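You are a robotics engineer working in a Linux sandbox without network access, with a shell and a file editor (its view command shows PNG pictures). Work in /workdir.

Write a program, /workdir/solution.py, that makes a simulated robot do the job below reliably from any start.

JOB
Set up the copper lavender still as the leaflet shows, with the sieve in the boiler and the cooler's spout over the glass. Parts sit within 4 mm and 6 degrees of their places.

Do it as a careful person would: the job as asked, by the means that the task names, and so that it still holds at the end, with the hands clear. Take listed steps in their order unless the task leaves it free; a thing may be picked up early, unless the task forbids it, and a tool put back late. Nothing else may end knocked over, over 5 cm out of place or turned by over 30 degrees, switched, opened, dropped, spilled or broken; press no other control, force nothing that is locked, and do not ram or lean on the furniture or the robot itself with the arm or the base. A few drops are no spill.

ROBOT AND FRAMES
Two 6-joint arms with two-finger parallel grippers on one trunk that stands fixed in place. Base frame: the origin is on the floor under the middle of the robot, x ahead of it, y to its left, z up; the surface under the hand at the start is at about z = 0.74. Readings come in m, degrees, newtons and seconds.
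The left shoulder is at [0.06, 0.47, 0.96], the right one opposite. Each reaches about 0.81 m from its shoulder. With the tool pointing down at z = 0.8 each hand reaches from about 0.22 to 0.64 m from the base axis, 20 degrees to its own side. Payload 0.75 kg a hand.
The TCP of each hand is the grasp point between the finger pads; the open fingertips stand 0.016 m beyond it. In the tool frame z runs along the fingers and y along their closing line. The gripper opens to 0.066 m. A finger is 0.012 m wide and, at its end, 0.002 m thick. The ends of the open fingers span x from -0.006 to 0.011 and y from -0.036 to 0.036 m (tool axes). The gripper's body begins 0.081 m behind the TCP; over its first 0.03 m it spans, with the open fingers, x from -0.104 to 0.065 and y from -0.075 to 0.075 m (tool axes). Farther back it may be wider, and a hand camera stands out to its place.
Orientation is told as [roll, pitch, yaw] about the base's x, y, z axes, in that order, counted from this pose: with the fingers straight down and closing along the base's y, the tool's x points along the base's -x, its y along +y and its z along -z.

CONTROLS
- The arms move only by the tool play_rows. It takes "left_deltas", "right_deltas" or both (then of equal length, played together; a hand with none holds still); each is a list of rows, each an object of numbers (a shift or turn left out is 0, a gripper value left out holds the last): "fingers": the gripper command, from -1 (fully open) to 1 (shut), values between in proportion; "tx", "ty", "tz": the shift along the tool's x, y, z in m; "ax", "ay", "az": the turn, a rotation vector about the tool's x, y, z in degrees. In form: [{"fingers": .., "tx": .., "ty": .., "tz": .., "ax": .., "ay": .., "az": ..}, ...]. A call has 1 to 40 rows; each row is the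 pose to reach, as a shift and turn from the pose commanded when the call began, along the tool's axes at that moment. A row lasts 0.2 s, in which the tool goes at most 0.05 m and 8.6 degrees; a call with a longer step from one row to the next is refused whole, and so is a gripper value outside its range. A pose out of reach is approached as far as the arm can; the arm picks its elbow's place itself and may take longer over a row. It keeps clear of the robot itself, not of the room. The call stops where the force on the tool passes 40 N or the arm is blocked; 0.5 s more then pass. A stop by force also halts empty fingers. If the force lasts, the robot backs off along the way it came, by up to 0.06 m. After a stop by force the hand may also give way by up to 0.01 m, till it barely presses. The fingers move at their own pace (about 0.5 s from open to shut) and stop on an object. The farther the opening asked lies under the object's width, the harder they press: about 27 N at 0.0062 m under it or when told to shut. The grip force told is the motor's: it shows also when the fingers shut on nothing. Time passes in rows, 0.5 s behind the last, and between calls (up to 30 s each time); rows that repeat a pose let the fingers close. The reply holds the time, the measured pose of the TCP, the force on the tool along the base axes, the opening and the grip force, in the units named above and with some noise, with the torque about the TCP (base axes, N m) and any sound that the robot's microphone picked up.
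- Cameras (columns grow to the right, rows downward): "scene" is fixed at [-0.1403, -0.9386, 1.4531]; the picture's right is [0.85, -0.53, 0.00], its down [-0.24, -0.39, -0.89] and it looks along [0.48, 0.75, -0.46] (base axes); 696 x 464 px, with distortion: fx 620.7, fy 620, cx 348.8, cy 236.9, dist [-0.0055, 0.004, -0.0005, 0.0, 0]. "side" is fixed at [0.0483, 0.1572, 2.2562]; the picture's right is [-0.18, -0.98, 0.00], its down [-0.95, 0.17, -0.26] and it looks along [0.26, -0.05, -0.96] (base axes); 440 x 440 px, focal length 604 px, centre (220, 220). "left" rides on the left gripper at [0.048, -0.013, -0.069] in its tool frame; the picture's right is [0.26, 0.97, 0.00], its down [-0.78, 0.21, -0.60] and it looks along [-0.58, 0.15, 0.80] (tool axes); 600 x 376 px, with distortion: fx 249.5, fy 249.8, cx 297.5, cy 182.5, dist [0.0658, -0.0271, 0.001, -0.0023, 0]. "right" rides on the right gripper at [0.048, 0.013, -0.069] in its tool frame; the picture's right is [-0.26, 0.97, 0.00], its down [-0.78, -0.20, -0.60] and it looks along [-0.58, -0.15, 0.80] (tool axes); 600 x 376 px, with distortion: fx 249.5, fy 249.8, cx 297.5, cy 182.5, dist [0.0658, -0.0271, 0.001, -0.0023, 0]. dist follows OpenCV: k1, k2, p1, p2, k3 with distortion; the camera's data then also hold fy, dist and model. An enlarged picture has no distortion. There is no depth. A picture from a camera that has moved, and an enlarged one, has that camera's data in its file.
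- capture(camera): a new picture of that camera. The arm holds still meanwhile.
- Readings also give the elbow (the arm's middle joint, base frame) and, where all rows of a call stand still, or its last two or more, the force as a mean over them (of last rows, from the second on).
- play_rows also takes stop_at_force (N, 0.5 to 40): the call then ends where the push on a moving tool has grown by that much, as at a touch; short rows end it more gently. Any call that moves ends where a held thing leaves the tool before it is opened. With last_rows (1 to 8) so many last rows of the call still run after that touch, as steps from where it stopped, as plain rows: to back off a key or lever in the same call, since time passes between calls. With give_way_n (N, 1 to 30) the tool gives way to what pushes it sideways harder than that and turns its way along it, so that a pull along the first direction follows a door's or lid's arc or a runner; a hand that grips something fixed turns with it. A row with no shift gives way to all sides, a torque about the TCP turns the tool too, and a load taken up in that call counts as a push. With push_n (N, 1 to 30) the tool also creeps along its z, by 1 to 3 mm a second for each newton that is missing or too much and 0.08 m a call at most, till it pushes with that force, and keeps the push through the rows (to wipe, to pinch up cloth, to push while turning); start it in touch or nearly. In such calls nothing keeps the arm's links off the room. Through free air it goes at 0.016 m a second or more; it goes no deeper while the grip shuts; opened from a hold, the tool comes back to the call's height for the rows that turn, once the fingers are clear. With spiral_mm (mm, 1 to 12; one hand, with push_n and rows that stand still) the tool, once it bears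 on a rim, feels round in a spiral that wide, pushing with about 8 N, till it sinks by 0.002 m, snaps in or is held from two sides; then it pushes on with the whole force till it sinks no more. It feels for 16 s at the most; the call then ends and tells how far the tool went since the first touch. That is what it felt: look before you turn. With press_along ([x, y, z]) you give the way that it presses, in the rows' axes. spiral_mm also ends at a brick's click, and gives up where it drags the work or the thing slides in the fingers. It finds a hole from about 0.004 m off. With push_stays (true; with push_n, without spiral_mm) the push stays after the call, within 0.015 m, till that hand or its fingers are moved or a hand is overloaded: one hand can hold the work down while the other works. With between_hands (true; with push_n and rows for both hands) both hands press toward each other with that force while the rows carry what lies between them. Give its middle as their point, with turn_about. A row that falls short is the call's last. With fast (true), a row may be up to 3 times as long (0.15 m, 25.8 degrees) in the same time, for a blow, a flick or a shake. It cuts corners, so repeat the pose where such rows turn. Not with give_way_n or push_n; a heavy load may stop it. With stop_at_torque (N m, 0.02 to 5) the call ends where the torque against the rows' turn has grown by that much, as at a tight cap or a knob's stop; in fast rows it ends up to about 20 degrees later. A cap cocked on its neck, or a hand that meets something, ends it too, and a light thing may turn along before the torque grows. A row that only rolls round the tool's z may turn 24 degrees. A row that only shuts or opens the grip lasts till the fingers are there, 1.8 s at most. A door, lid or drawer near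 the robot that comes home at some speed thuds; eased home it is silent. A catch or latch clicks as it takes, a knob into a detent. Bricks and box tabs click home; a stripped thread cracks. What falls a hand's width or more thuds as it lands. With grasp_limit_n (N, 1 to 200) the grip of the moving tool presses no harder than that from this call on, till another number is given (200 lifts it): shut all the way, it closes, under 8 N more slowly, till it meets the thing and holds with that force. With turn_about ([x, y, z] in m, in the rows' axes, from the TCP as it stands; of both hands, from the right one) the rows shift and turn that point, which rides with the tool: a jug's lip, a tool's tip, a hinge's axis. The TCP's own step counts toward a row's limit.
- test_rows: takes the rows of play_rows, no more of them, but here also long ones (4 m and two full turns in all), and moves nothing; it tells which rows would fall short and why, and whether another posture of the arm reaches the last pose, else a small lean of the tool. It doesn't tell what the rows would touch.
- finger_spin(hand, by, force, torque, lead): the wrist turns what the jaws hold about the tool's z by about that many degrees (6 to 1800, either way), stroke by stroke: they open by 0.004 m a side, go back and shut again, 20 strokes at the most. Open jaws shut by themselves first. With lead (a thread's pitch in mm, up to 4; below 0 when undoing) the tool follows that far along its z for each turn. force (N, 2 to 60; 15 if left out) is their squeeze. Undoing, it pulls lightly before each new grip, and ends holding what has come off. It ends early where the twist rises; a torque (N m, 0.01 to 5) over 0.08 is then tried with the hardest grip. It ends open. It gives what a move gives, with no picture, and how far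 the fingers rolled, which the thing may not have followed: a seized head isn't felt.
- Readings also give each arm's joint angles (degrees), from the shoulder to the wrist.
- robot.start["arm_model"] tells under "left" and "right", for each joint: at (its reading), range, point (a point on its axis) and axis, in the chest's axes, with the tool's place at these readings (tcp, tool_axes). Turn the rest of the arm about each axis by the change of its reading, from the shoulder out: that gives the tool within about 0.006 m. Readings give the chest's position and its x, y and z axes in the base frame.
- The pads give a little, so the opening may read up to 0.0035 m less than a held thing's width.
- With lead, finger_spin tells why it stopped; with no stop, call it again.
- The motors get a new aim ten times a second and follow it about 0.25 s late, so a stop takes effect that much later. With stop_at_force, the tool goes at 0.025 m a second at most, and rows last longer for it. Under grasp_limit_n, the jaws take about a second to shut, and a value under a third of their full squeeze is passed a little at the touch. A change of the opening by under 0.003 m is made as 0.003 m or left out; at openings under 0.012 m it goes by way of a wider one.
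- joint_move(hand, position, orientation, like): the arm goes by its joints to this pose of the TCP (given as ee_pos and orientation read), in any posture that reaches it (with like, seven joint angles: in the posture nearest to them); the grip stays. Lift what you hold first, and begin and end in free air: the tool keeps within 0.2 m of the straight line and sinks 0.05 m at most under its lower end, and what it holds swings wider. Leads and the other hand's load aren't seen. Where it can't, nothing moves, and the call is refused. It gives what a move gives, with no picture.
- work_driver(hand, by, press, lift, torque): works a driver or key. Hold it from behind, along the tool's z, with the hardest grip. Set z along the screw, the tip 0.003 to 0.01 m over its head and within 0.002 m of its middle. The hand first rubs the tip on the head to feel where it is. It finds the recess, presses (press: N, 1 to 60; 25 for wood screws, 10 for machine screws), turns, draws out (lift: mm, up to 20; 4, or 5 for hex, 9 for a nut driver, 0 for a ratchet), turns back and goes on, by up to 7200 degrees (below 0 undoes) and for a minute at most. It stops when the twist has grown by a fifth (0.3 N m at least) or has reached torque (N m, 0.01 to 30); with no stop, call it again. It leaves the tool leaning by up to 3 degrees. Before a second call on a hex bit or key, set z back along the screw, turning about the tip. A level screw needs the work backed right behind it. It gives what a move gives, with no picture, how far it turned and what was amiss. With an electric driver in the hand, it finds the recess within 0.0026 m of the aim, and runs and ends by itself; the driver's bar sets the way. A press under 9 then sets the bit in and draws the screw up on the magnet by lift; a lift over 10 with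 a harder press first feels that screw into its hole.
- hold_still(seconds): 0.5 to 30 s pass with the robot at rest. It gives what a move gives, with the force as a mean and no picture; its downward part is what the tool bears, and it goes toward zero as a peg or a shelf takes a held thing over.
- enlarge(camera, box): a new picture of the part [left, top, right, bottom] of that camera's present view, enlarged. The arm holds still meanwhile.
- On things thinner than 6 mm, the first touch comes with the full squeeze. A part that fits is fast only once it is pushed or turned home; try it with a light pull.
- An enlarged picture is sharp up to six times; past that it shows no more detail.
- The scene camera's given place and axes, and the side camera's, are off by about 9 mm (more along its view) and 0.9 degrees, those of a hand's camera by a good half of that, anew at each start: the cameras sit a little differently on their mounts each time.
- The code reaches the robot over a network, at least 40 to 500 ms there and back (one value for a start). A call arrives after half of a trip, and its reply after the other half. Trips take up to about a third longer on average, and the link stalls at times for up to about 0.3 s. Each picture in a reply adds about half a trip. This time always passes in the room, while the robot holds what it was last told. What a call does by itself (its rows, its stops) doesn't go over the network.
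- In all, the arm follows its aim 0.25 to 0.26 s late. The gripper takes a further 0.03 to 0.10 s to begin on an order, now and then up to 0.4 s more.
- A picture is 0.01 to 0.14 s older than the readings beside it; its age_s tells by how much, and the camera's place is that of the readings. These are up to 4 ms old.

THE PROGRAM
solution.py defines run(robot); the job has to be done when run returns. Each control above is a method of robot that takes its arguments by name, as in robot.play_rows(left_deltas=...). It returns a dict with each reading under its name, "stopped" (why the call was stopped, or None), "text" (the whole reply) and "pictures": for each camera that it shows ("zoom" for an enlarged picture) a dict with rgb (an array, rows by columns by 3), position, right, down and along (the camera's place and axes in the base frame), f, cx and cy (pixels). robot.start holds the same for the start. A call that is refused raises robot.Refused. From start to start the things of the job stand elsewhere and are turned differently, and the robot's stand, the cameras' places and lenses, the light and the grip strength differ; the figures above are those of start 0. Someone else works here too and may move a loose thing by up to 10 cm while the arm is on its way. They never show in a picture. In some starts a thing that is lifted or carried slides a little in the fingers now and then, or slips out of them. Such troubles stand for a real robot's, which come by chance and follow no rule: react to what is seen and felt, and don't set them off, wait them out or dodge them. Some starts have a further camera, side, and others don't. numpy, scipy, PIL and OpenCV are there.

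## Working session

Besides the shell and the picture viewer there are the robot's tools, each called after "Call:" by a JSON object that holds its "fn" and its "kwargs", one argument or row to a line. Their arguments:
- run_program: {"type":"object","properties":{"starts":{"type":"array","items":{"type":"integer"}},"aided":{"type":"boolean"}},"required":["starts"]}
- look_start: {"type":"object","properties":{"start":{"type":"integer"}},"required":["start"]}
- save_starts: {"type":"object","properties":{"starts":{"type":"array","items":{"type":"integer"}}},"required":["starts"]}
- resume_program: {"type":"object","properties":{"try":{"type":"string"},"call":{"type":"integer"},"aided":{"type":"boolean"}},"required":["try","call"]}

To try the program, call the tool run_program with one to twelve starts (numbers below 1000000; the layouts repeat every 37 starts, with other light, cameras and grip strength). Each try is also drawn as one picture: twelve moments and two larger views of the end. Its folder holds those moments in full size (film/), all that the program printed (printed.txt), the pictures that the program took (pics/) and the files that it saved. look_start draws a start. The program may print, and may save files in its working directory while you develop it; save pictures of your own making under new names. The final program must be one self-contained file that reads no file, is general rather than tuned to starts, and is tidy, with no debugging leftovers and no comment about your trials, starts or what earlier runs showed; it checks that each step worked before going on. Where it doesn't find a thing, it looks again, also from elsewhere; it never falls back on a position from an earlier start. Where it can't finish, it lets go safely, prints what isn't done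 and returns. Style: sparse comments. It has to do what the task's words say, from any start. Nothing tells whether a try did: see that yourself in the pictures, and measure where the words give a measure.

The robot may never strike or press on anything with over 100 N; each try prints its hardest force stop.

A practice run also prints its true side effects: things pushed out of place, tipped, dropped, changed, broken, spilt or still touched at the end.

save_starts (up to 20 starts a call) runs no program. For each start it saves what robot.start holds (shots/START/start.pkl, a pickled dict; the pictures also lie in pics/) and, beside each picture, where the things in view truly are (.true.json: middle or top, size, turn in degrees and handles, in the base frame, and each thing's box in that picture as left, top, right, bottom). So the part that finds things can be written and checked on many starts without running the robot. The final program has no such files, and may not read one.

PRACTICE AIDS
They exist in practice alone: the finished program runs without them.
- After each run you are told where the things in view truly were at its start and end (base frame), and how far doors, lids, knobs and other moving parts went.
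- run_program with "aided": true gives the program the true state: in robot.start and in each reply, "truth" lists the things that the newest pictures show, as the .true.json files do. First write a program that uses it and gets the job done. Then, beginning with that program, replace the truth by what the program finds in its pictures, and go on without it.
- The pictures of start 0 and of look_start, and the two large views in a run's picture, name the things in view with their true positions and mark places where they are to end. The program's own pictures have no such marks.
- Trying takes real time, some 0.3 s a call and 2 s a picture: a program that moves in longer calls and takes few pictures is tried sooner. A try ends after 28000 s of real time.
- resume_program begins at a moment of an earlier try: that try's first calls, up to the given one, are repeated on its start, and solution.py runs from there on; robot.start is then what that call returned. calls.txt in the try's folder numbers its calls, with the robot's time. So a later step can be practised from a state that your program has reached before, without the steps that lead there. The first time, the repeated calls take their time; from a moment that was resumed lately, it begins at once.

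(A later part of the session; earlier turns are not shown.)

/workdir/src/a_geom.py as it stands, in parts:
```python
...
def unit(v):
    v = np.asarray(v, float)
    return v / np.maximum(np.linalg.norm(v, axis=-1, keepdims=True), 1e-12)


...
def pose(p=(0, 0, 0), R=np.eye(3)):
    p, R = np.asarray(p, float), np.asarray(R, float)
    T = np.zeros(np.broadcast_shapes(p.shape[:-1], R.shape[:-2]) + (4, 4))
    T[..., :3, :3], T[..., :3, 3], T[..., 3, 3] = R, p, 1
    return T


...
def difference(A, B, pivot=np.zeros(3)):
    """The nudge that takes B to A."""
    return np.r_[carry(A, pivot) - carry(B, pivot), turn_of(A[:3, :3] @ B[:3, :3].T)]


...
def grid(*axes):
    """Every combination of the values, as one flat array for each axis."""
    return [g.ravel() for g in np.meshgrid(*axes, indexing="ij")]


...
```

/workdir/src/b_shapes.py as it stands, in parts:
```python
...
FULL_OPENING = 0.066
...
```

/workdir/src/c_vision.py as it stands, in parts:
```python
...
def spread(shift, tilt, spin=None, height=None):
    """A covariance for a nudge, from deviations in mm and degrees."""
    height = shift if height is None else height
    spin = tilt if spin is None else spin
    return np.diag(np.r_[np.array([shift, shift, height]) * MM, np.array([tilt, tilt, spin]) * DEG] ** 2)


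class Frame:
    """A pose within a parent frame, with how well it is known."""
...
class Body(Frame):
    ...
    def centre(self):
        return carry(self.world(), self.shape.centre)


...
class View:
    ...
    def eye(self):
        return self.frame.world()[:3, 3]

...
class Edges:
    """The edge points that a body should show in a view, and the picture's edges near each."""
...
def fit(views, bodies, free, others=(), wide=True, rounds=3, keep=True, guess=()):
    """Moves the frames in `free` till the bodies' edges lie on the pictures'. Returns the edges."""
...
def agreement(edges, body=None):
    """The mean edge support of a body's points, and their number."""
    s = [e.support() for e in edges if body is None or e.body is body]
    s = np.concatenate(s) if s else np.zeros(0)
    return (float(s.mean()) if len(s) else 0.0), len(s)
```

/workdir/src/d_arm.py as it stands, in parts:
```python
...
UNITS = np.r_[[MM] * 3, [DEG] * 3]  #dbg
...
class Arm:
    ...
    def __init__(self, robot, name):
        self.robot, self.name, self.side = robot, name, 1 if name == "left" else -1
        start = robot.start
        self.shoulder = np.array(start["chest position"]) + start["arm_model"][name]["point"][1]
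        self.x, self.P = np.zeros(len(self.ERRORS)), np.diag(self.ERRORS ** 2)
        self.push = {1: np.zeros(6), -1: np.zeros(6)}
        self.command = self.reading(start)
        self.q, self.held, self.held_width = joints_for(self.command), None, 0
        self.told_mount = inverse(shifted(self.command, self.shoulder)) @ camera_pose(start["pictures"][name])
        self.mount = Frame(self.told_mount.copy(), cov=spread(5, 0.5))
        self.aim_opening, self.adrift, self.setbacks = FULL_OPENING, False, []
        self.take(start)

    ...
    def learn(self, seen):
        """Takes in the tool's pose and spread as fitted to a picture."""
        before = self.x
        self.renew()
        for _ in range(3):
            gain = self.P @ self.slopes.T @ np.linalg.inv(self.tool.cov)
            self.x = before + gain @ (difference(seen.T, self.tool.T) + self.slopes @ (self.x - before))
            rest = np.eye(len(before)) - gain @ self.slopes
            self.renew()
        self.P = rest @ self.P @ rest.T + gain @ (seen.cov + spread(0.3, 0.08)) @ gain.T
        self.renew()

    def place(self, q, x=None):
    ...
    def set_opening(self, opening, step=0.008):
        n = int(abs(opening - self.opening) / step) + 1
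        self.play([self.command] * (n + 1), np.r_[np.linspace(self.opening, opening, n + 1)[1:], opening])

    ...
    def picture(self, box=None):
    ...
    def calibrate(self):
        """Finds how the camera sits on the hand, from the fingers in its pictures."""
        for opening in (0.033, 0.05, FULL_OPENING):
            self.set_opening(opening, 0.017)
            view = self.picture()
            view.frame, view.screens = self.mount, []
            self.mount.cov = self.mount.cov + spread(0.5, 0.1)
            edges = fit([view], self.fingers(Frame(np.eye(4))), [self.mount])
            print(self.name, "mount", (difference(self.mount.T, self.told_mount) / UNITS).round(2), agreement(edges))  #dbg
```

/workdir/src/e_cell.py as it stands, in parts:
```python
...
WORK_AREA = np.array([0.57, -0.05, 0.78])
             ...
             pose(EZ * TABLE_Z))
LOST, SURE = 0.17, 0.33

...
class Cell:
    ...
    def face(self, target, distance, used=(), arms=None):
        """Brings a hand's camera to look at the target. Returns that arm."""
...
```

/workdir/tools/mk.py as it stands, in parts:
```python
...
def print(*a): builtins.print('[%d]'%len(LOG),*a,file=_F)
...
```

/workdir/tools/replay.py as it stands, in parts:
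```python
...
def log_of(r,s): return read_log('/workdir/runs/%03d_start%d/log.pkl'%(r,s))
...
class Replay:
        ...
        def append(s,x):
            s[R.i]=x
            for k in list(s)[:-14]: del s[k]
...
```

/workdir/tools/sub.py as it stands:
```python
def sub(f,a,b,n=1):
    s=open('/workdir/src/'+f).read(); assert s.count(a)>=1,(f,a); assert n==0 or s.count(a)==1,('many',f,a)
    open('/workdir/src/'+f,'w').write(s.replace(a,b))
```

```bash
cd /workdir/tools; export OMP_NUM_THREADS=1 OPENBLAS_NUM_THREADS=1; cp -r ../src ../bak/src_015; cat sub.py; python - <<'E'
from sub import sub
sub('d_arm.py','''        """Finds how the camera sits on the hand, from the fingers in its pictures."""
        for opening in (0.033, 0.05, FULL_OPENING):
            self.set_opening(opening, 0.017)
            view = self.picture()
            view.frame, view.screens = self.mount, []
            self.mount.cov = self.mount.cov + spread(0.5, 0.1)
            edges = fit([view], self.fingers(Frame(np.eye(4))), [self.mount])
            print(self.name, "mount", (difference(self.mount.T, self.told_mount) / UNITS).round(2), agreement(edges))  #dbg
''','''        """Finds how the camera sits on the hand, from the fingers in its pictures."""
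        shots, trials = [], [(self.mount_support, self.mount.T)]
        for opening in (0.033, 0.05, FULL_OPENING):
            self.set_opening(opening, 0.017)
            view = self.picture()
            view.frame, view.screens = self.mount, []
            shots.append((view, self.fingers(Frame(np.eye(4)))))
        for shift in np.c_[tuple(grid(*[[-0.01, 0, 0.01]] * 3))]:
            self.mount.T, self.mount.cov = self.told_mount @ pose(shift), spread(5, 0.5)
            for view, fingers in shots:
                self.mount.cov = self.mount.cov + spread(0.5, 0.1)
                fit([view], fingers, [self.mount])
            edges = [Edges(view, finger, fingers, 4) for view, fingers in shots for finger in fingers]
            trials.append((agreement(edges)[0], self.mount.T))
        self.mount_support, self.mount.T = max(trials, key=lambda trial: trial[0])
        print(self.name, "mount", (difference(self.mount.T, self.told_mount) / UNITS).round(2), self.mount_support)  #dbg
''')
sub('d_arm.py','''        self.mount = Frame(self.told_mount.copy(), cov=spread(5, 0.5))
''','''        self.mount, self.mount_support = Frame(self.told_mount.copy()), 0.0
''')
sub('e_cell.py','''        for _ in range(3):
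            target = WORK_AREA if self.stand is None else self.stand.centre()
            self.face(target, 0.45, used, [arm])
            if not used:
                arm.calibrate()
            view = arm.picture()
            used.append(unit(target - view.eye()))
''','''        for attempt in range(5):
            target = WORK_AREA if self.stand is None else self.stand.centre()
            self.face(target, 0.45, used, [arm])
            if arm.mount_support < CALIBRATED:
                arm.calibrate()
            view = arm.picture()
            used.append(unit(target - view.eye()))
            if arm.mount_support < CALIBRATED and attempt < 2:
                continue
''')
sub('e_cell.py','LOST, SURE = 0.17, 0.33','LOST, SURE, CALIBRATED = 0.17, 0.33, 0.54')
E
cat ../src/h_handle.py ../src/i_job.py
```

```text
def sub(f,a,b,n=1):
    s=open('/workdir/src/'+f).read(); assert s.count(a)>=1,(f,a); assert n==0 or s.count(a)==1,('many',f,a)
    open('/workdir/src/'+f,'w').write(s.replace(a,b))
# ---------------------------------------------------------------- picking and putting down

def unspun(part, T, like):
    """The pose T of a part, spun about its axis to be as near to `like` as may be, if it is round."""
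    return pose(T[:3, 3], swing(like[:3, 2], T[:3, 2]) @ like[:3, :3]) if part.kind.round else T


def watch(cell, arm, part, close_up=True):
    """Looks at the part, and raises Trouble if it isn't where it was thought to be."""
    cell.observe(arm, [part], [(part.centre(), part.shape.radius + 0.01)] if close_up else [])
    if part.misses:
        raise Change(f"the {part.name} isn't where it was")


def pick(cell, hop, part):
    arm = hop.arm

    def aim(back):
        return unspun(part, part.T, hop.start.T) @ hop.grip @ pose(-EZ * back)

    cell.engage(arm)
    arm.set_opening(wide_for(hop.width), 0.02)
    cell.travel(arm, aim(0.055))
    for back in (0.02, 0):
        watch(cell, arm, part)
        arm.go(aim(back), 0.06)
    watch(cell, arm, part, close_up=False)
    arm.creep(aim(0), GRIP_POINT)
    arm.reached(aim(0), GRIP_POINT)
    arm.set_opening(hop.width + 0.004)
    arm.set_opening(max(hop.width - 0.01, 0), 0.004)
    print("closed", part.name, arm.opening, arm.squeeze, (difference(aim(0), arm.tool.T, GRIP_POINT) / UNITS).round(1))  #dbg
    if not -0.0045 < arm.opening - hop.width < 0.003 or arm.opening < 0.001:
        raise Trouble(f"the fingers didn't close well on the {part.name}")
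    part.T, part.parent, arm.held, part.seated = inverse(arm.tool.T) @ part.T, arm.tool, part, False
    part.T[1, 3] -= carry(part.T, carry(hop.grip, GRIP_POINT))[1]
    part.as_planned, arm.held_width = part.T, arm.opening
    arm.go(shifted(arm.tool.T, EZ * hop.start.lift), 0.05)
    check_hold(cell, arm)


def slip(slide, pivot):
    """The spread of a held part's pose, which mostly slides along the pads and pivots between them."""
    return np.diag(np.r_[np.array([slide, 0.7, slide]) * MM, np.array([1.5, pivot, 1.5]) * DEG] ** 2)


def check_hold(cell, arm, must_see=True):
    """Measures how the part lies in the fingers, and raises Trouble if that calls for a new plan."""
    part = arm.held
    if not arm.still_holds():
        raise Change(f"the {part.name} has slipped out")
    before, part.pivot, part.cov = part.T, carry(inverse(part.T), GRIP_POINT), slip(1.5, 2)
    views, edges = cell.observe(arm, [part], [(part.centre(), part.shape.radius + 0.01)])
    worth, best = evidence(edges, part), part.T
    for pivot in np.array([0, 18, -18, 36, -36, 54, -54, 72, -72, 90, -90]) * DEG:
        part.T, part.cov = nudged(before, np.r_[0, 0, 0, EY * pivot], part.pivot), slip(5, 8)
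        fit(views[:1], [part], [part], cell.things(), rounds=2, keep=False)
        rival = evidence(fit(views, [part], [part], cell.things(), wide=False, rounds=2, keep=False))
        if rival > worth + 0.04:
            print("rival", pivot / DEG, "%.2f > %.2f" % (rival, worth), (difference(part.T, before, part.pivot) / UNITS).round(1))  #dbg
            worth, best = rival, part.T
        if worth > 0.4:
            break
    part.T = best if worth > 0.25 else before
    moved = difference(part.T, unspun(part, part.as_planned, part.T), part.pivot)
    part.pivot, part.misses = part.shape.centre, 0
    if worth <= 0.25 and must_see:
        raise Trouble(f"the {part.name} can't be made out in the fingers")
    if norm(moved[:3]) > 0.003 or norm(moved[3:]) > 5 * DEG:
        part.as_planned = part.T
        raise Change(f"the {part.name} has shifted in the fingers")


def put_down(cell, hop, part):
    arm, end = hop.arm, hop.end
    depth = part.kind.depth if end.deep else 0

    def aim(height):
        T = seat_of(cell, part.name) if end.is_seat else end.T
        return shifted(unspun(part, T, hop.tool_at_end @ part.T), EZ * height) @ inverse(part.T)

    def lag(height):
        return difference(arm.tool.T, aim(height), part.T[:3, 3])[2]

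    cell.travel(arm, aim(end.lift))
    check_hold(cell, arm, end.deep)
    above = max(depth + 0.004, end.drop)
    arm.creep(aim(end.lift), part.T[:3, 3], 0.002)
    arm.go(aim(above), 0.05)
    if end.deep:
        check_hold(cell, arm)
        arm.creep(aim(above), part.T[:3, 3])
    for height in [*np.arange(depth - 0.012, 0.008, -0.025), end.drop] if above > end.drop else []:
        arm.go(aim(height - 0.001), 0.03, free=False)
        if lag(height) > 0.0012:
            arm.go(aim(height - 0.001 - min(lag(height), 0.004)), 0.03, free=False)
        if end.deep:
            check_hold(cell, arm)
            print("down", part.name, height, (difference(arm.tool.T, aim(height), part.T[:3, 3]) / UNITS).round(1))  #dbg
            if lag(height) > 0.0045:
                raise Trouble(f"the {part.name} doesn't go in")
    print("let go", part.name, (difference(arm.tool.T, aim(end.drop), part.T[:3, 3]) / UNITS).round(1))  #dbg
    arm.reached(aim(end.drop), part.T[:3, 3])
    rest = aim(0) @ part.T
    part.T, part.parent, arm.held = part.world(), None, None
    try:
        withdraw(cell, arm)
    finally:
        part.T = rest
        part.doubt(2, 3)
    if end.is_seat:
        watch(cell, arm, part)
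        confirm(cell, part)


def withdraw(cell, arm):
    """Opens the fingers as far as there is room, and draws them back."""
    things, start = cell.obstacles(), arm.tool.T
    openings = np.linspace(min(arm.opening + 0.005, FULL_OPENING), wide_for(arm.opening + 0.001), 6)
    for back in (0.02, 0.055):
        Q = arm.joints(between(arm.tool.T, start @ pose(-EZ * back), [0, 0.5, 1]))
        room = [arm_gap(arm, Q, w, things).min() + 0.03 * w for w in openings]
        if openings[np.argmax(room)] > arm.opening + 0.003:
            arm.set_opening(openings[np.argmax(room)], 0.005)
        arm.go(start @ pose(-EZ * back), 0.05)


def confirm(cell, part):
    """Notes whether the part sits in its seat, and returns that."""
    T = part.world()
    d = difference(T, unspun(part, seat_of(cell, part.name), T), part.pivot)
    part.seated = norm(d[:3]) < 0.003 and norm(d[3:]) < 4 * DEG
    print("misfit", part.name, (d / UNITS).round(1), part.seated) if norm(d[:3]) < 0.03 else None  #dbg
    if part.seated:
        part.doubt(0.6, 0.5)
    return part.seated


def over_seat(cell, part, within):
    """Whether the part is about in its seat, or above it."""
    d = part.centre() - carry(seat_of(cell, part.name), part.shape.centre)
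    return norm(d[:2]) < within and d[2] > -0.01


def recover(cell):
    """Brings the working arm clear of everything, whatever it was doing."""
    arm, part = cell.busy, cell.busy.held
    if part and not arm.still_holds():
        part.T, part.parent, arm.held = part.world(), None, None
        below = shifted(part.T, -EZ * hovering(cell, part))
        part.T = seat_of(cell, part.name) if over_seat(cell, part, 0.04) else below
        part.doubt(3, 7)
    load = carry(part.T, part.shape.skin(0.01)) if arm.held else None
    rises = np.arange(0, 0.11, 0.01)
    Q = arm.joints(shifted(arm.tool.T, np.outer(rises, EZ)))
    clear = np.minimum(arm_gap(arm, Q, arm.opening, cell.things([arm.held]), load), 0.012)
    if clear[0] < 0.012 and arm.held:
        arm.go(shifted(arm.tool.T, EZ * rises[np.argmax(np.where(Q[:, 2] > 20 * DEG, clear, -1))]), 0.04)
    elif clear[0] < 0.012:
        withdraw(cell, arm)
    if arm.adrift:
        arm.jump(shifted(arm.holding_pose(), arm.shoulder))
# ---------------------------------------------------------------- the job

MOST_TROUBLES = 14


class Job:
    """Works through the parts in the leaflet's order, one move at a time."""

    def __init__(self, robot):
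        self.cell, self.mishaps = Cell(robot), (Trouble, robot.Refused, np.linalg.LinAlgError)
        self.moves, self.troubles = collections.Counter(), collections.Counter()
        self.aside, self.fumbles = False, 0

    def undone(self):
        return [n for n in KIT if n not in self.cell.parts or not self.cell.parts[n].seated]

    def review(self):
        """Looks the still over from three sides. Parts that seem to be off count as undone again."""
        cell = self.cell
        parts = [part for part in cell.parts.values() if part.seated]
        target = np.mean([part.centre() for part in parts], 0)
        for part in parts:
            part.doubt(1.5, 2)
        edges = [e for _ in range(3) for e in scan(cell, target, 0.33, 0.14, parts)[1]]
        for part in parts:
            support, count = agreement(edges, part)
            part.seated = confirm(cell, part) and (count < 60 or support > LOST)
            part.misses = 0

    def choose(self):
        """The part to pick next, and whether it is only to be put aside. None if it is in its place already."""
        cell = self.cell
        if len(cell.parts) < len(KIT):
            survey(cell)
        if any(part.seated and part.misses > 1 for part in cell.parts.values()):
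            self.review()
        name, *later = self.undone()
        for other in later:
            if cell.parts[other].misses:
                inspect(cell, other)
        part, top = inspect(cell, name), name
        if confirm(cell, part):
            return None, False
        while top in ABOVE and over_seat(cell, cell.parts[ABOVE[top]], 0.02):
            top = ABOVE[top]
        if top == name:
            top = next((n for n in later if not self.moves[n] and hemmed_in(cell, cell.parts[n])), name)
        return (part, False) if top == name else (inspect(cell, top), True)

    def move(self):
        cell = self.cell
        part = cell.busy.held
        if part:
            self.fumbles += 1
            hop = plan(cell, part, self.aside or self.fumbles > 4)
        else:
            part, self.aside = self.choose()
            if part is None:
                return
            self.moves[part.name] += 1
            print("=====", part.name, "aside" * self.aside, LOG.t)  #dbg
            self.fumbles, hop = 0, plan(cell, part, self.aside)
            with hop.arm.trying(part.T @ hop.grip):
                pick(cell, hop, part)
        with hop.arm.trying(hop.tool_at_end):
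            put_down(cell, hop, part)

    def attempt(self, step):
        """Does the step. Where it goes wrong, says so and gets clear. Returns whether it went well."""
        try:
            step()
            return True
        except self.mishaps as mishap:
            print(mishap)
        for _ in range(2):
            try:
                recover(self.cell)
                break
            except self.mishaps as mishap:
                print(mishap)
        return False

    def assemble(self):
        """Returns whether the still stands complete."""
        if not any(self.attempt(self.cell.start) for _ in range(2)):
            return False
        for _ in range(2):
            if self.attempt(lambda: survey(self.cell)):
                break
        for _ in range(4):
            while self.undone():
                name = self.undone()[0]
                self.troubles[name] += not self.attempt(self.move)
                if self.troubles[name] > MOST_TROUBLES or self.moves[name] > MOST_TROUBLES:
                    return False
            if self.attempt(self.review) and not self.undone():
                return True
        return False

    def lay_down(self):
        """Sets down what is still held: at a free spot if it can, else straight below."""
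        cell, arm = self.cell, self.cell.busy
        for _ in range(3):
            if arm.held:
                self.attempt(lambda: put_down(cell, plan(cell, arm.held, True), arm.held))
        if arm.held:
            part = arm.held
            falls = np.arange(0, 0.4, 0.003)
            skin = carry(shifted(part.world(), -np.outer(falls, EZ)), part.shape.skin(0.01))
            arm.go(shifted(arm.tool.T, -EZ * falls[np.argmax(gap(skin, 0, cell.things([part])) < 0.002)]), 0.04, free=False)
            part.T, part.parent, arm.held = part.world(), None, None
            withdraw(cell, arm)

    def park(self):
        self.cell.travel(self.cell.busy, self.cell.parking(self.cell.busy))


def run(robot):
    job = Job(robot)
    done = job.assemble()
    job.attempt(job.lay_down)
    job.attempt(job.park)
    print("The still is set up." if done else "Not done: " + (", ".join(job.undone()) or "the last check"))
```

```bash
cd /workdir; cat src/g_plan.py; sed -n 1,159p src/b_shapes.py
```

```text
# ---------------------------------------------------------------- choosing grips

SET_DOWN_COST, ROLL_COST, DEAD_END_COST = 6.0, 0.25, 40.0
DROPS = [0.0, 0.003, 0.006, 0.009, 0.012, 0.015, 0.019]
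AROUND = np.arange(0, 360, 10) * DEG


def wide_for(width):
    return np.minimum(FULL_OPENING, width + 0.028)


class Grips:
    """Ways to hold a part, as tool poses in its frame. The grips of one row differ only by a turn about
    the axis of a round part, so it can be picked by one of them and put down by another."""

    def __init__(self, rows):
        self.G, self.width, self.cost = map(np.array, zip(*rows))


def hand_room(shape, G, opening, back):
    balls = hand_balls(opening)
    batches = (carry(g, balls[:, :3] - EZ * back) for g in np.array_split(G, len(G) // 300 + 1))
    return np.concatenate([(shape.distance(P.reshape(-1, 3)).reshape(P.shape[:2]) - balls[:, 3]).min(1)
                           for P in batches])


@functools.lru_cache(maxsize=None)
def all_grips(kind):
    tilts, rows = np.arange(-170, 190, 5 if kind.round else 10) * DEG, []
    tilt, heading = grid(tilts, AROUND)
    for radius, middle, axis, reach, cost in kind.grips:
        width, base = 2 * radius * MM, pose(np.array(middle) * MM, swing(EZ, axis))
        G = base @ pose(R=hand_turn(heading, tilt)) @ pose(-np.array([PAD_X, 0, reach]) * MM)
        G = G.reshape(len(tilts), -1, 4, 4) if kind.round else G[:, None]
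        G = G[hand_room(kind.shape, G[:, 0], width + 0.002, 0) > 0]
        room = np.min([hand_room(kind.shape, G[:, 0], wide_for(width), back) for back in (0, 0.012, 0.03, 0.05)], 0)
        rows += [(g, width, cost + 2 * max(0, 1 - r / 0.005)) for g, r in zip(G, room) if r > 0.002]
    return Grips(rows)


def present_grip(arm):
    spins = pose(R=about(2, AROUND if arm.held.kind.round else [0]))
    return Grips([(spins @ inverse(arm.held.T), arm.opening + 0.001, 0.0)])


def tightness(clear):
    return np.where(clear > 0.0012, 5 * np.maximum(0, 1 - clear / 0.012) ** 2, np.inf)


def blindness(cell, arm, T):
    """From 0 to 1, how little of the still the camera shows above the fingers at the tool poses T."""
    still = [cell.stand] + [part for part in cell.parts.values() if part.seated]
    marks = np.concatenate([carry(b.world(), thinned(b.shape.skin(0.01), 0.025)) for b in still])
    Q = carry(inverse(T @ arm.mount.T), marks)
    x, y = np.moveaxis(Q[..., :2] / np.maximum(Q[..., 2:], 1e-3), -1, 0)
    shown = (np.abs(x) < 1.1) & (y > -0.68) & (y < -0.25)
    return np.exp(-(shown * (0.2 / norm(Q)) ** 2).sum(1) / 12)


class Stop:
    """A place among the things where a part lies or may be put. At its seat, it may be let go `drop` above it."""

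    def __init__(self, cell, part, T, things, is_seat=False, drop=0.0):
        self.cell, self.kind, self.T, self.things = cell, part.kind, T, things
        self.is_seat, self.drop = is_seat, drop
        self.extra = 500 * drop if is_seat else SET_DOWN_COST
        self.deep = carry(T, part.shape.corners)[:, 2].min() > TABLE_Z + 0.02 or part.kind is NECK
        self.lift = part.kind.clear + 0.015 if self.deep else 0.02
        self.onward, self.known = 0.0, {}

    def costs(self, arm, grips):
        """For each grip, what it costs the arm to pick or put down the part here, and the wrist's roll."""
        if (arm, grips) not in self.known:
            self.known[arm, grips] = [a.reshape(grips.G.shape[:2]) for a in self.work_out(arm, grips)]
        return self.known[arm, grips]

    def work_out(self, arm, grips):
        T = shifted(self.T, EZ * self.drop)
        tool, width = (T @ grips.G).reshape(-1, 4, 4), np.repeat(grips.width, grips.G.shape[1])
        cost = np.where(tool[:, 2, 2] < 0.15, 0.0, np.inf)
        ways = [(0, 0, 1.0), (0.025, 0, 0.5), (0.055, 0, 0.3), (0, self.lift / 2, 0.5), (0, self.lift, 0.5)]
        joints = np.zeros((len(ways), len(tool), 6))
        for Q, (back, up, weight) in zip(joints, ways):
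            live = np.isfinite(cost)
            if live.any():
                Q[live] = arm.joints(shifted(tool[live] @ pose(-EZ * back), EZ * up))
                cost[live] += weight * strain(Q[live]) + 3 * norm(Q[live] - joints[0, live]) ** 2
        for Q, (back, up, weight) in zip(joints, ways):
            opening = width if up else np.minimum(wide_for(width), width + 0.005 + (back / 3 if self.is_seat else 1))
            for w in np.unique(opening):
                live = np.isfinite(cost) & (opening == w)
                if live.any():
                    cost[live] += weight * tightness(arm_gap(arm, Q[live], w, self.things))
        live = np.isfinite(cost)
        if live.any():
            lever = norm((carry(T, self.kind.balance) - carry(tool[live], GRIP_POINT))[:, :2])
            cost[live] += (lever / 0.035) ** 2
            for q in arm.setbacks:
                cost[live] += 1.5 * np.exp(-(norm(joints[0, live] - q) / (25 * DEG)) ** 2)
            if self.deep:
                cost[live] += 3 * blindness(self.cell, arm, shifted(tool[live], EZ * self.lift / 2))
        return cost, joints[0, :, 5]

    def least(self):
        grips = all_grips(self.kind)
        return min((self.costs(arm, grips)[0].min(1) + grips.cost).min() for arm in self.cell.arms)


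class Hop:
    """The cheapest way to take a part to the stop `end`, from the stop `start` or else from where it is held.
    `total` counts the way onward too."""

    def __init__(self, arms, grips, start, end):
        self.total, self.start, self.end = np.inf, start, end
        for arm in arms:
            a, roll_a = start.costs(arm, grips) if start else (np.zeros((1, 1)), arm.q[None, 5:])
            b, roll_b = end.costs(arm, grips)
            for row in np.nonzero(np.isfinite(a.min(1) + b.min(1)))[0]:
                total = (np.add.outer(a[row], b[row]) + ROLL_COST * np.subtract.outer(roll_a[row], roll_b[row]) ** 2
                         + grips.cost[row] + end.extra + end.onward)
                i, j = np.unravel_index(total.argmin(), total.shape)
                if total[i, j] < self.total:
                    self.total, self.arm, self.width = total[i, j], arm, grips.width[row]
                    self.grip, self.tool_at_end = grips.G[row, i], end.T @ grips.G[row, j]


def free_spots(cell, part):
    """Level places, clear of other things, that the arms reach easily."""
    x, y = grid(np.arange(-0.22, 0.13, 0.02), np.arange(-0.5, 0.5, 0.02))
    spots = carry(cell.board.T, np.c_[x, y, 0 * x])
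    r = np.abs(part.shape.corners - part.shape.centre).max() + 0.008
    heights = np.array([ground(cell, spots + [dx, dy, 0]) for dx in (-r, r) for dy in (-r, r)])
    spots[:, 2] = heights[0]
    spots = spots[(np.ptp(heights, axis=0) == 0) & (spots[:, 2] < TABLE_Z + 0.02)]
    posts = [carry(cell.board.T, s.at) for s in BOARD.solids[1:]]
    marks = np.concatenate([carry(b.world(), b.shape.skin(0.01)) for b in cell.things([part, cell.board])] + [posts])
    room = cKDTree(marks[:, :2]).query(spots[:, :2])[0] - r
    reach = np.array([norm((spots - arm.shoulder)[:, :2]) for arm in cell.arms])
    chosen = []
    for wish in (np.abs(reach[0] - 0.45), np.abs(reach[1] - 0.45), reach.max(0) - 0.5):
        cost = 8 * wish + 2 * norm(spots - part.centre()) + 25 * np.maximum(0.07 - room, 0) + 100 * (room < 0.02)
        for _ in range(2):
            chosen.append(spots[cost.argmin()])
            cost[norm(spots - chosen[-1]) < 0.08] += 10
    return thinned(np.array(chosen), 0.03)


def set_downs(cell, part, attitude):
    """Poses in which the part can be put down on the way, turned by `attitude` and any yaw."""
    upright = attitude[2, 2] == 1
    if part.kind is NECK and upright:
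        return [cell.board.T @ NECK_ON_POSTS]
    turns = about(2, np.arange(0, 360, 360 if upright and part.kind.round else 60) * DEG) @ attitude
    return resting(cell, part.shape, free_spots(cell, part), turns)


def seat_of(cell, name, parts=None):
    """Where the part belongs, going by where its support is."""
    kind, parts = KIT[name], parts or cell.parts
    if kind is not NECK:
        support = cell.stand if kind.on == "stand" else parts[kind.on]
        return pose(carry(support.world(), kind.seat[:3, 3]), cell.stand.T[:3, :3] @ kind.seat[:3, :3])
    a = carry(parts["cooling coil"].world(), np.array([0, 0, 82.3]) * MM)
    b = carry(parts["onion head"].world(), np.array([0, 0, 48.2]) * MM)
    R = about(2, math.atan2(b[1] - a[1], b[0] - a[0]))
    return pose((a + b) / 2 - R @ np.array([67.5, 0, 19]) * MM, R)


def at_its_turn(cell, part):
    """The part's seat, and the obstacles, as they will be once the parts before it are in place."""
    before = {}
    for name in list(KIT)[:list(KIT).index(part.name)]:
        before[name] = Part(name, seat_of(cell, name, before))
    rest = [b for b in cell.obstacles([part]) if b.name not in before]
    return seat_of(cell, part.name, before), rest + list(before.values())


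def hemmed_in(cell, part):
    """Whether the growing still will make a loose part much harder to pick."""
    if norm((part.centre() - cell.stand.centre())[:2]) > 0.22:
        return False
    later = Stop(cell, part, part.T, at_its_turn(cell, part)[1]).least()
    return later > 5 and later > Stop(cell, part, part.T, cell.obstacles([part])).least() + 3


def plan(cell, part, aside=False):
    """The first hop of the cheapest way to bring the part to its seat, set down on the way if need be.
    With `aside` it is to be set down in any case, where it can be fetched from at its turn."""
    now, every = cell.obstacles([part]), all_grips(part.kind)
    seat, things = at_its_turn(cell, part) if aside else (seat_of(cell, part.name), now)
    held = cell.busy.held is part
    here = None if held else Stop(cell, part, part.T, now)
    arms, grips = ([cell.busy], present_grip(cell.busy)) if held else (cell.arms, every)
    stops = [Stop(cell, part, seat, things, True, drop) for drop in DROPS[:None if part.kind is BURNER else 1]]
    hops = [] if aside else [Hop(arms, grips, here, stop) for stop in stops]
    least = min([stop.least() + stop.extra for stop in stops] + [DEAD_END_COST])
    if least == DEAD_END_COST and not held:
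        raise Trouble(f"the place of the {part.name} is out of reach")
    upside_down = part.world()[2, 2] < -0.3
    for attitude, worth_it in ((np.eye(3), least + SET_DOWN_COST),
                               (about(0, math.pi / 2), least + 2 * SET_DOWN_COST if upside_down else DEAD_END_COST),
                               (part.world()[:3, :3], 1e3 if held else np.inf)):
        if min([hop.total for hop in hops] + [np.inf]) > worth_it:
            further = [Stop(cell, part, T, now + [b for b in things if aside and b not in now])
                       for T in set_downs(cell, part, attitude)]
            for stop in further:
                stop.onward = min([Hop(cell.arms, every, stop, s).total for s in stops] + [DEAD_END_COST])
                hops.append(Hop(arms, grips, here, stop))
            stops += further
    best = min(hops, key=lambda hop: hop.total)
    if not np.isfinite(best.total):
        raise Trouble(f"no grip brings the {part.name} to its place")
    tilt = lambda T: "%.0f%s" % (angle(T[:3, 2], -EZ) / DEG, "u" if T[2, 0] < 0 else "o")  #dbg
    print("plan", part.name, "held" * held, best.arm.name, "seat" if best.end.is_seat else "set down %s tilt %.0f" % (best.end.T[:3, 3].round(2), angle(best.end.T[:3, 2], EZ) / DEG), "cost %.1f" % best.total, "width %.0f" % (best.width / MM), "tilts", tilt(part.world() @ best.grip), tilt(best.tool_at_end), "drop", best.end.drop, (best.arm.joints(part.world() @ best.grip) / DEG).round()[[2, 5]], (best.arm.joints(best.tool_at_end) / DEG).round()[[2, 5]])  #dbg
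    return best
# ---------------------------------------------------------------- the kit (mm)

TABLE_Z = 0.74
TRIPOD, PEDESTAL, GLASS_RING = (18, 65), (18, -70), (-40, -70)


def placed(x, y, z, yaw=0):
    return pose(np.array([x, y, z]) * MM, turn(EZ * yaw * DEG))


def arc(x, z, r, start, end):
    return [(x + r * math.cos(a), 0, z + r * math.sin(a)) for a in np.linspace(start, end, 7) * DEG]


def post(r, top, at):
    return Turned([(0, 12), (r, 12), (r, top), (0, top)], (*at, 0))


def leg(a):
    x, y = math.cos(a * DEG), math.sin(a * DEG)
    return Pipe([(TRIPOD[0] + r * x, TRIPOD[1] + r * y, z) for r, z in ((42.2, 62), (49.7, 17))], 2.75)


def plug(x, z):
    return Turned([(0, 0), (4.5, 0), (6, 1.5), (6, 12), (9, 12), (9, 16), (0, 16)], (x, 0, z))


def hoop(r, z):
    a = np.linspace(0, 2 * math.pi, 60)
    return Pipe(np.c_[r * np.cos(a), r * np.sin(a), 0 * a + z], 0.01)


def helix():
    t = np.linspace(0, 5.9, 150)
    return Pipe(np.c_[19 * np.cos(2 * math.pi * t), 19 * np.sin(2 * math.pi * t), 7.4 + 8.7 * t], 2.35, step=2)


BOARD = Shape(box((-159.8, 159.8), (-339.8, 339.8), (0.2, 11.8), step=5),
              post(12.8, 26, (-20, -290)), post(12.8, 64, (115, -290)), post(11.8, 28, (-110, -285)))
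STAND = Shape(
    box((-74.6, 74.6), (-129.6, 129.6), (0.4, 15.6)), leg(0), leg(110), leg(-110),
    Turned([(21.8, 16), (25.8, 16, 0), (25.8, 20), (23.2, 20), (21.8, 18.5, 0)], (*TRIPOD, 0)),
    Turned([(18.8, 16), (22.8, 16, 0), (22.8, 20), (20.3, 20), (18.8, 18.5, 0)], (*GLASS_RING, 0)),
    Turned([(33.7, 62.3), (43.8, 62.3), (43.8, 68.1), (35.7, 68.1), (33.7, 66.1)], (*TRIPOD, 0)),
    Turned([(0, 16), (15.9, 16), (6.8, 24), (6.8, 76), (30.8, 76), (30.8, 87.2), (28.7, 87.2), (26.7, 85.2),
            (26.7, 80), (0, 80)], (*PEDESTAL, 0)))
STAND_ON_BOARD = placed(10, 0, 12)
NECK_ON_POSTS = placed(-20, -290, 14)
EASELS = Shape(Hull([(x, y, z) for x, z in ((176, 0), (215, 285), (450, 285), (450, 0)) for y in (-520, 620)],
                    drawn=False))


class Kind:
    """A part: it sits at `seat` on the thing named `on`, `depth` deep, is clear of all when raised by `clear`,
    and balances about `balance`. Each grip is (radius, middle, axis, how far along the fingers it lies, cost)."""

    def __init__(self, solids, on, seat, depth, balance, grips, round=True, clear=0):
        self.shape, self.on, self.seat = Shape(*solids), on, seat
        self.depth, self.clear = depth * MM, max(depth, clear) * MM
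        self.balance, self.grips, self.round = np.array(balance) * MM, grips, round


def girth(r, z, reach=9, cost=0.0):
    return r, (0, 0, z), EZ, reach, cost


KIT = {
    "spirit burner": Kind(
        [Turned([(0, 0), (20, 0), (21, 1), (21, 18), (16, 23), (6, 23), (5, 28), (2.8, 28), (2.2, 34), (0, 34)])],
        "stand", placed(*TRIPOD, 16), 4, (0, 0, 11),
        [girth(21, 11), girth(5.5, 26.5, 14, 0.5), girth(2.6, 32, 13.5, 1.5), girth(2.6, 33.5, 12.5, 1.8),
         girth(2.6, 35, 11.5, 2.1)], clear=52),
    "collecting glass": Kind(
        [Turned([(0, 0), (17, 0), (18, 1), (18, 47.1), (16.5, 48.2), (15, 47.1), (15, 3.6), (0, 3.6)])],
        "stand", placed(*GLASS_RING, 16), 4, (0, 0, 21), [girth(18, 36), girth(18, 24, cost=0.3)]),
    "boiler": Kind(
        [Turned([(0, 0), (31, 0), (33, 2), (33, 4), (40.2, 6.9, 0), (43.6, 13, 0), (43.6, 27, 0), (40.1, 38.2, 0),
                 (28, 46.2), (28, 64.2), (25.5, 64.2), (24.1, 62.5), (24.1, 50.2), (18, 50.2), (18, 47, 0),
                 (30, 30, 0), (30, 5, 0), (0, 5)])],
        "stand", placed(*TRIPOD, 62), 6, (0, 0, 27), [girth(28, 56, 11)]),
    "sieve": Kind(
        [Turned([(0, 0), (21.6, 0), (22.9, 1.5), (22.9, 2.8), (2.9, 2.8), (2.9, 19), (5, 19), (6.5, 20.6),
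                 (6.5, 32, 0), (5, 33.8), (0, 33.8)])],
        "boiler", placed(0, 0, 50), 14, (0, 0, 9), [girth(6.5, 26.5, 10)]),
    "column": Kind(
        [Turned([(21.4, 0), (22, 0), (23.4, 1.6), (23.4, 8), (28, 8), (28, 24), (28.4, 27, 0), (28, 30),
                 (28, 46.1), (25.5, 46.1), (24.1, 44.4), (24.1, 8.2), (21.4, 8.2)])],
        "boiler", placed(0, 0, 56), 8, (0, 0, 23), [girth(28, 34), girth(28, 23, cost=0.3)], clear=28),
    "onion head": Kind(
        [Turned([(0, 8), (21.4, 8), (21.4, 0), (22, 0), (23.4, 1.4), (23.4, 8), (28, 8), (28, 11.2, 0),
                 (31.1, 18.3, 0), (31.1, 26, 0), (25.2, 35.8, 0), (14.7, 42, 0), (11, 44.3), (11, 60.2),
                 (8.6, 60.2), (6.6, 58.2), (6.6, 44.3), (0, 44.3)])],
        "column", placed(0, 0, 38), 8, (0, 0, 24), [girth(11, 52.5, 10), girth(31, 22, 11, 2.5)]),
    "cooler": Kind(
        [Turned([(0, 0), (24.5, 0), (25.9, 1.4), (25.9, 69.8), (27, 71), (26.1, 72.2), (23.8, 72.2),
                 (22.6, 70.4), (22.6, 55, 0), (0, 55)]),
         Pipe([(24, 0, 15.7), (43.5, 0, 14.1), (48, 0, 9.4), (49.7, 0, 1.9)], 2.4)],
        "stand", placed(*PEDESTAL, 80, 180), 7, (1, 0, 32), [girth(26, 58), girth(26, 40, cost=0.4)], round=False),
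    "cooling coil": Kind(
        [Turned([(0, 0), (20.1, 0), (21.3, 1.8), (21.3, 4), (3.1, 4), (3.1, 65.5), (8.7, 65.5, 0), (10.85, 68.4, 0),
                 (10.85, 78.6), (10.85, 94.3), (8.5, 94.3), (6.6, 92.2), (6.6, 78.2), (0, 78.2)]), helix()],
        "cooler", placed(0, 0, 4), 68, (0, 0, 42), [girth(11, 84), girth(21.3, 42, cost=0.8)]),
    "swan neck": Kind(
        [Pipe([(0, 0, 15)] + arc(16, 53.5, 16, 180, 93) + arc(124.7, 65.2, 10.3, 93, 0) + [(135, 0, 53)], 5.8),
         plug(0, 0), plug(135, 38),
         Turned([(0, 79), (6.7, 79, 0), (6.7, 96), (4.6, 96), (3.2, 94.2), (3.2, 80), (0, 80)], (105, 0, 0))],
        "cooling coil", None, 12, (62, 0, 60),
        [(5.8, (x, 0, 68.7 + 0.055 * x), unit([1, 0, 0.055]), 8, cost) for x, cost in ((62, 0), (44, 1), (80, 1))],
        round=False),
    "thermometer": Kind(
        [Turned([(0, 0), (0.8, 0), (2.3, 3, 0), (2.3, 14), (14, 14), (15, 15), (15, 25, 0), (14, 26.1), (0, 26.1)])],
        "swan neck", placed(105, 0, 82), 14, (0, 0, 19), [girth(15, 20, 11), girth(15, 17, 12, 0.7)]),
}
BURNER, GLASS, NECK = KIT["spirit burner"], KIT["collecting glass"], KIT["swan neck"]
GLASS_INSIDE = Shape(hoop(15, 3.6), hoop(15, 47.1))

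# What has to come off before a part can be lifted from its seat.
ABOVE = {"spirit burner": "boiler", "collecting glass": "cooler", "boiler": "sieve", "sieve": "column",
         "column": "onion head", "onion head": "swan neck", "cooler": "cooling coil", "cooling coil": "swan neck",
         "swan neck": "thermometer"}


# ---------------------------------------------------------------- the hand (mm, tool axes)

FULL_OPENING = 0.066
PAD_X = 4.0
GRIP_POINT = np.array([PAD_X, 0, 9]) * MM
FINGER_SECTIONS = [(16, (-0.7, 9.2), (0.05, 1.8)), (-40, (-20.8, 20.5), (5.6, 26.4))]


def finger(side):
    blade = [(x, side * y, z) for z, xs, ys in FINGER_SECTIONS for x in xs for y in ys]
    root = [(x, side * y, z) for x, z in ((-22, -39), (21.5, -39), (29, -49), (29, -57), (22, -72), (-30, -72))
            for y in (4, 32)]
    return Shape(Hull(blade, step=1.0), Hull(root, drawn=False))


def finger_points(side):
    out = []
    for back in (0, 3, 6, 10, 14, 19, 24, 30, 36, 43, 50, 58, 67, 77):
        x0, x1 = -0.7 - 0.36 * back, 9.2 + 0.29 * back
        y0, y1 = 0.1 * back, min(1.8 + 0.44 * back, 30)
        out += [(x0 + a * (x1 - x0), side * (y0 + b * (y1 - y0)), 16 - back, 0)
                for a in (0, 0.5, 1) for b in (0, 0.5, 1) if (a, b) != (0.5, 0.5)]
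    return np.array(out) * MM


FINGERS = {side: finger(side) for side in (-1, 1)}
FINGER_BALLS = {side: finger_points(side) for side in (-1, 1)}
PALM_BALLS = np.array(
    [(x, y, -90, 17) for x in (-12, 14) for y in range(-66, 67, 22)]
    + [(x, y, z, 15) for x in (38, 57) for y in (-15, 15) for z in (-77, -95)]
    + [(x, y, z, 17) for x in (-42, -70, -97) for y in (-14, 14) for z in (-102, -126)]
    + [(0, 0, z, 44) for z in (-125, -150, -175, -200)]) * MM


def hand_balls(opening):
    """Balls (x, y, z, radius) that fill the hand."""
    return np.concatenate([PALM_BALLS] + [b + [0, side * opening / 2, 0, 0] for side, b in FINGER_BALLS.items()])
```

```bash
cd /workdir/tools; export OMP_NUM_THREADS=1 OPENBLAS_NUM_THREADS=1; awk -F'[][]' '$2>=225 && $2<=275' ../runs/015_start2/dbg.txt | cut -c1-230; python replay.py 15 2 244 266; python - <<'E'
from replay import *
L=log_of(15,2)
for i in (259,260,261): print(i,L[i][0],L[i][2].get('text','')[:900])
E
```

```text
[225] plan sieve held left seat cost 0.3 width 13 tilts 44u 44u drop 0.0 [45. 63.] [58. 59.]
[228] left observe [ 0.1 -0.   0.6 -0.1  0.1 -0.1] sd [0.2 0.2 0.2 0.  0.1 0. ] | board 0.47/234 | stand 0.48/467 | swan nec 0.68/245 | cooler 0.55/147 | cooling  0.35/637 | collecti 0.39/157 | boiler 0.54/289 | sieve 0.64/321 [-0
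[231] left observe [ 0.  -0.1  0.   0.  -0.   0. ] sd [0.2 0.2 0.2 0.  0.1 0. ] | board 0.48/199 | stand 0.48/519 | swan nec 0.71/190 | cooler 0.49/95 | cooling  0.36/634 | collecti 0.47/186 | boiler 0.56/323 | sieve 0.63/321 [ 0.
[234] left observe [-0.4  0.4 -0.1 -0.1  0.1 -0. ] sd [0.2 0.2 0.1 0.  0.1 0. ] | board 0.46/150 | stand 0.47/447 | swan nec 0.51/133 | cooler 0.25/13 | cooling  0.37/596 | collecti 0.45/187 | boiler 0.70/485 | sieve 0.37/180 [-0.
[234] down sieve 0.0 [ 0.6 -0.2  0.5  0.2  0.1  0.3]
[234] let go sieve [ 0.6 -0.2  0.5  0.2  0.1  0.3]
[240] left observe [-0.3 -0.1 -0.1 -0.  -0.   0. ] sd [0.2 0.2 0.2 0.  0.  0. ] | board 0.47/183 | stand 0.54/595 | swan nec 0.50/63 | cooler 0.50/253 | cooling  0.36/315 | collecti 0.51/137 | boiler 0.66/494 | sieve 0.47/179 [ 0.
[240] misfit sieve [ 0.5 -0.4  0.3  0.3  0.   0. ] True
[243] left observe [ 0.2 -1.2  0.3 -0.1 -0.  -0.1] sd [0.6 0.3 0.5 0.1 0.1 0.1] | board 0.65/227 | stand 0.53/101 | thermome 0.47/25 | onion he 0.49/246
[246] left observe [ 0.5  0.6 -0.6  0.1  0.3 -0. ] sd [0.4 0.3 0.6 0.1 0.1 0.1] | board 0.65/169 | stand 0.48/207 | onion he 0.48/405 | spirit b 0.22/39 | boiler 0.43/106 | sieve 0.16/22
[246] found column 0.45 [0.436 0.37  0.769] tilt 89 [0. 1. 0.] 
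[246] ===== column  455.5
[246] plan column  left seat cost 0.7 width 56 tilts 46o 45u drop 0.0 [114. -52.] [ 60. -59.]
[250] left observe [ 0.5  0.2  0.2  0.2 -0.2 -0.2] sd [0.5 0.5 0.6 0.2 0.2 0.2] | board 0.68/26 | onion he 0.45/77 | column 0.54/666 [-0.5  0.5 -0.8 -0.7  0.  -0.9]
[253] left observe [-0.3 -0.   0.2 -0.1  0.  -0.1] sd [0.4 0.4 0.4 0.2 0.2 0.2] | board 0.64/29 | onion he 0.62/59 | column 0.56/675 [-0. -0. -0. -0.  0.  0.]
[255] left observe [ 0.2  0.1 -0.4  0.   0.  -0. ] sd [0.3 0.3 0.4 0.2 0.2 0.2] | board 0.61/21 | onion he 0.50/33 | column 0.57/303 [-0.   0.2  0.2 -0.  -0.   0.1]
[257] closed column 0.0547 32.5 [-0.9  0.4  0.4 -0.1 -0.1  0. ]
[260] left observe [ 0.1  0.1 -0.1  0.   0.  -0. ] sd [0.4 0.4 0.5 0.2 0.2 0.2] | board 0.64/42 | onion he 0.62/75 | column 0.56/656 [-0.1  0.2  0.2  0.3  0.1 -0.3]
[261] the left arm stopped: stopped in row 12 (left hand): the held thing left the tool; the commanded pose is now the measured one
[265] left observe [ 0.3 -0.1 -0.6  0.1 -0.   0.1] sd [0.5 0.5 0.7 0.2 0.1 0.1] | board 0.72/254 | onion he 0.53/140
[268] left observe [ 0.2  0.1  0.   0.1 -0.  -0.1] sd [0.6 0.6 0.7 0.2 0.2 0.1] | board 0.94/56 | onion he 0.71/236
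[271] left observe [-0.1 -0.4  0.2 -0.1  0.1 -0.1] sd [0.8 0.8 0.6 0.1 0.1 0.1] | board 0.62/254 | onion he 0.48/278
[274] left observe [ 1.1 -0.6 -1.3  0.3  0.3  0.1] sd [0.4 0.6 0.7 0.1 0.1 0.1] | board 0.64/372 | stand 0.51/340 | onion he 0.45/274 | spirit b 0.24/13 | collecti 0.39/13
246 left 3 t 459.4 w 0.0657 F 0.0 [0.0, 1.0, 0.7]  []
247 left 35 t 467.2 w 0.0657 F 0.1 [-0.8, -0.4, -0.7]  []
250 left 7 t 470.1 w 0.0657 F 0.1 [-0.4, -0.1, 0.4]  []
253 left 6 t 472.9 w 0.0657 F 0.0 [0.0, -0.8, -0.7]  []
255 left 2 t 474.8 w 0.0597 F 0.1 [0.7, -0.2, -0.8]  []
256 left 5 t 476.6 w 0.0547 F 32.5 [3.2, -0.1, 0.9]  []
257 left 7 t 478.8 w 0.0547 F 32.7 [0.1, 1.0, -2.6]  []
260 left 36 t 482.8 w 0.0448 F 0.0 [-2.9, 0.5, 0.6] stopped in row 12 (left hand): the held thing left the tool; the commanded pose is now the measured one []
262 left 15 t 487.6 w 0.0448 F 0.1 [0.2, -0.3, -0.7]  []
265 left 23 t 493.8 w 0.0448 F 0.1 [3.0, -1.5, 0.4]  []
259 enlarge 1.73 times; it has an f, cx and cy of its own
260 play_rows t: 482.8
left_ee_pos: [0.4473, 0.3693, 0.8264]
left_orientation: [2.6, 27.2, 71.3]
left_contact_force: [-2.9, 0.5, 0.6]
left_torque: [-0.03, 0.09, -0.03]
left_gripper_width: 0.0448
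left_grasp_force: 0.0
left_joint angles: [2.3, 28.4, 0.0, 101.4, 28.2, 64.2, 57.2]
left_elbow: [0.2551, 0.4618, 1.196]
right_ee_pos: [0.3322, -0.498, 1.121]
right_orientation: [-3.2, -11.3, 1.0]
right_contact_force: [-0.6, -0.5, -0.1]
right_torque: [-0.01, 0.0, 0.01]
right_gripper_width: 0.0633
right_grasp_force: 0.1
right_joint angles: [-4.2, -22.7, 0.0, 101.8, -2.2, 89.4, -5.1]
right_elbow: [-0.001, -0.465, 1.2599]
left joints allow a turn about the tool's z of: [230.0, -110.0]
chest position: [-0.0001, 0.0, 0.96]
chest axes: [[1.0, 0.0, 0.0], [0.0, 1.0, 0.0], [0.0, 0.0, 1.0]]
stopped in row 12 (left hand): the held thing left the tool; the commanded pose is now the measured one
261 joint_move t: 483.8
left_ee_pos: [0.4476, 0.3696, 0.8264]
left_orientation: [2.5, 27.1, 71.0]
left_contact_force: [-0.6, -0.9, -0.7]
left_torque: [0.08, -0.08, 0.03]
left_gripper_width: 0.0448
left_grasp_force: 0.0
left_joint angles: [2.3, 28.4, 0.0, 101.3, 28.1, 64.3, 57.1]
left_elbow: [0.2551, 0.4618, 1.196]
right_ee_pos: [0.3322, -0.498, 1.121]
right_orientation: [-3.2, -11.3, 1.0]
right_contact_force: [0.4, 0.2, -0.4]
right_torque: [-0.03, -0.01, -0.01]
right_gripper_width: 0.0633
right_grasp_force: 0.0
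right_joint angles: [-4.2, -22.7, 0.0, 101.8, -2.2, 89.4, -5.1]
right_elbow: [-0.001, -0.465, 1.2599]
chest position: [-0.0001, 0.0, 0.96]
chest axes: [[1.0, 0.0, 0.0], [0.0, 1.0, 0.0], [0.0, 0.0, 1.0]]
heard: thud, thud
```

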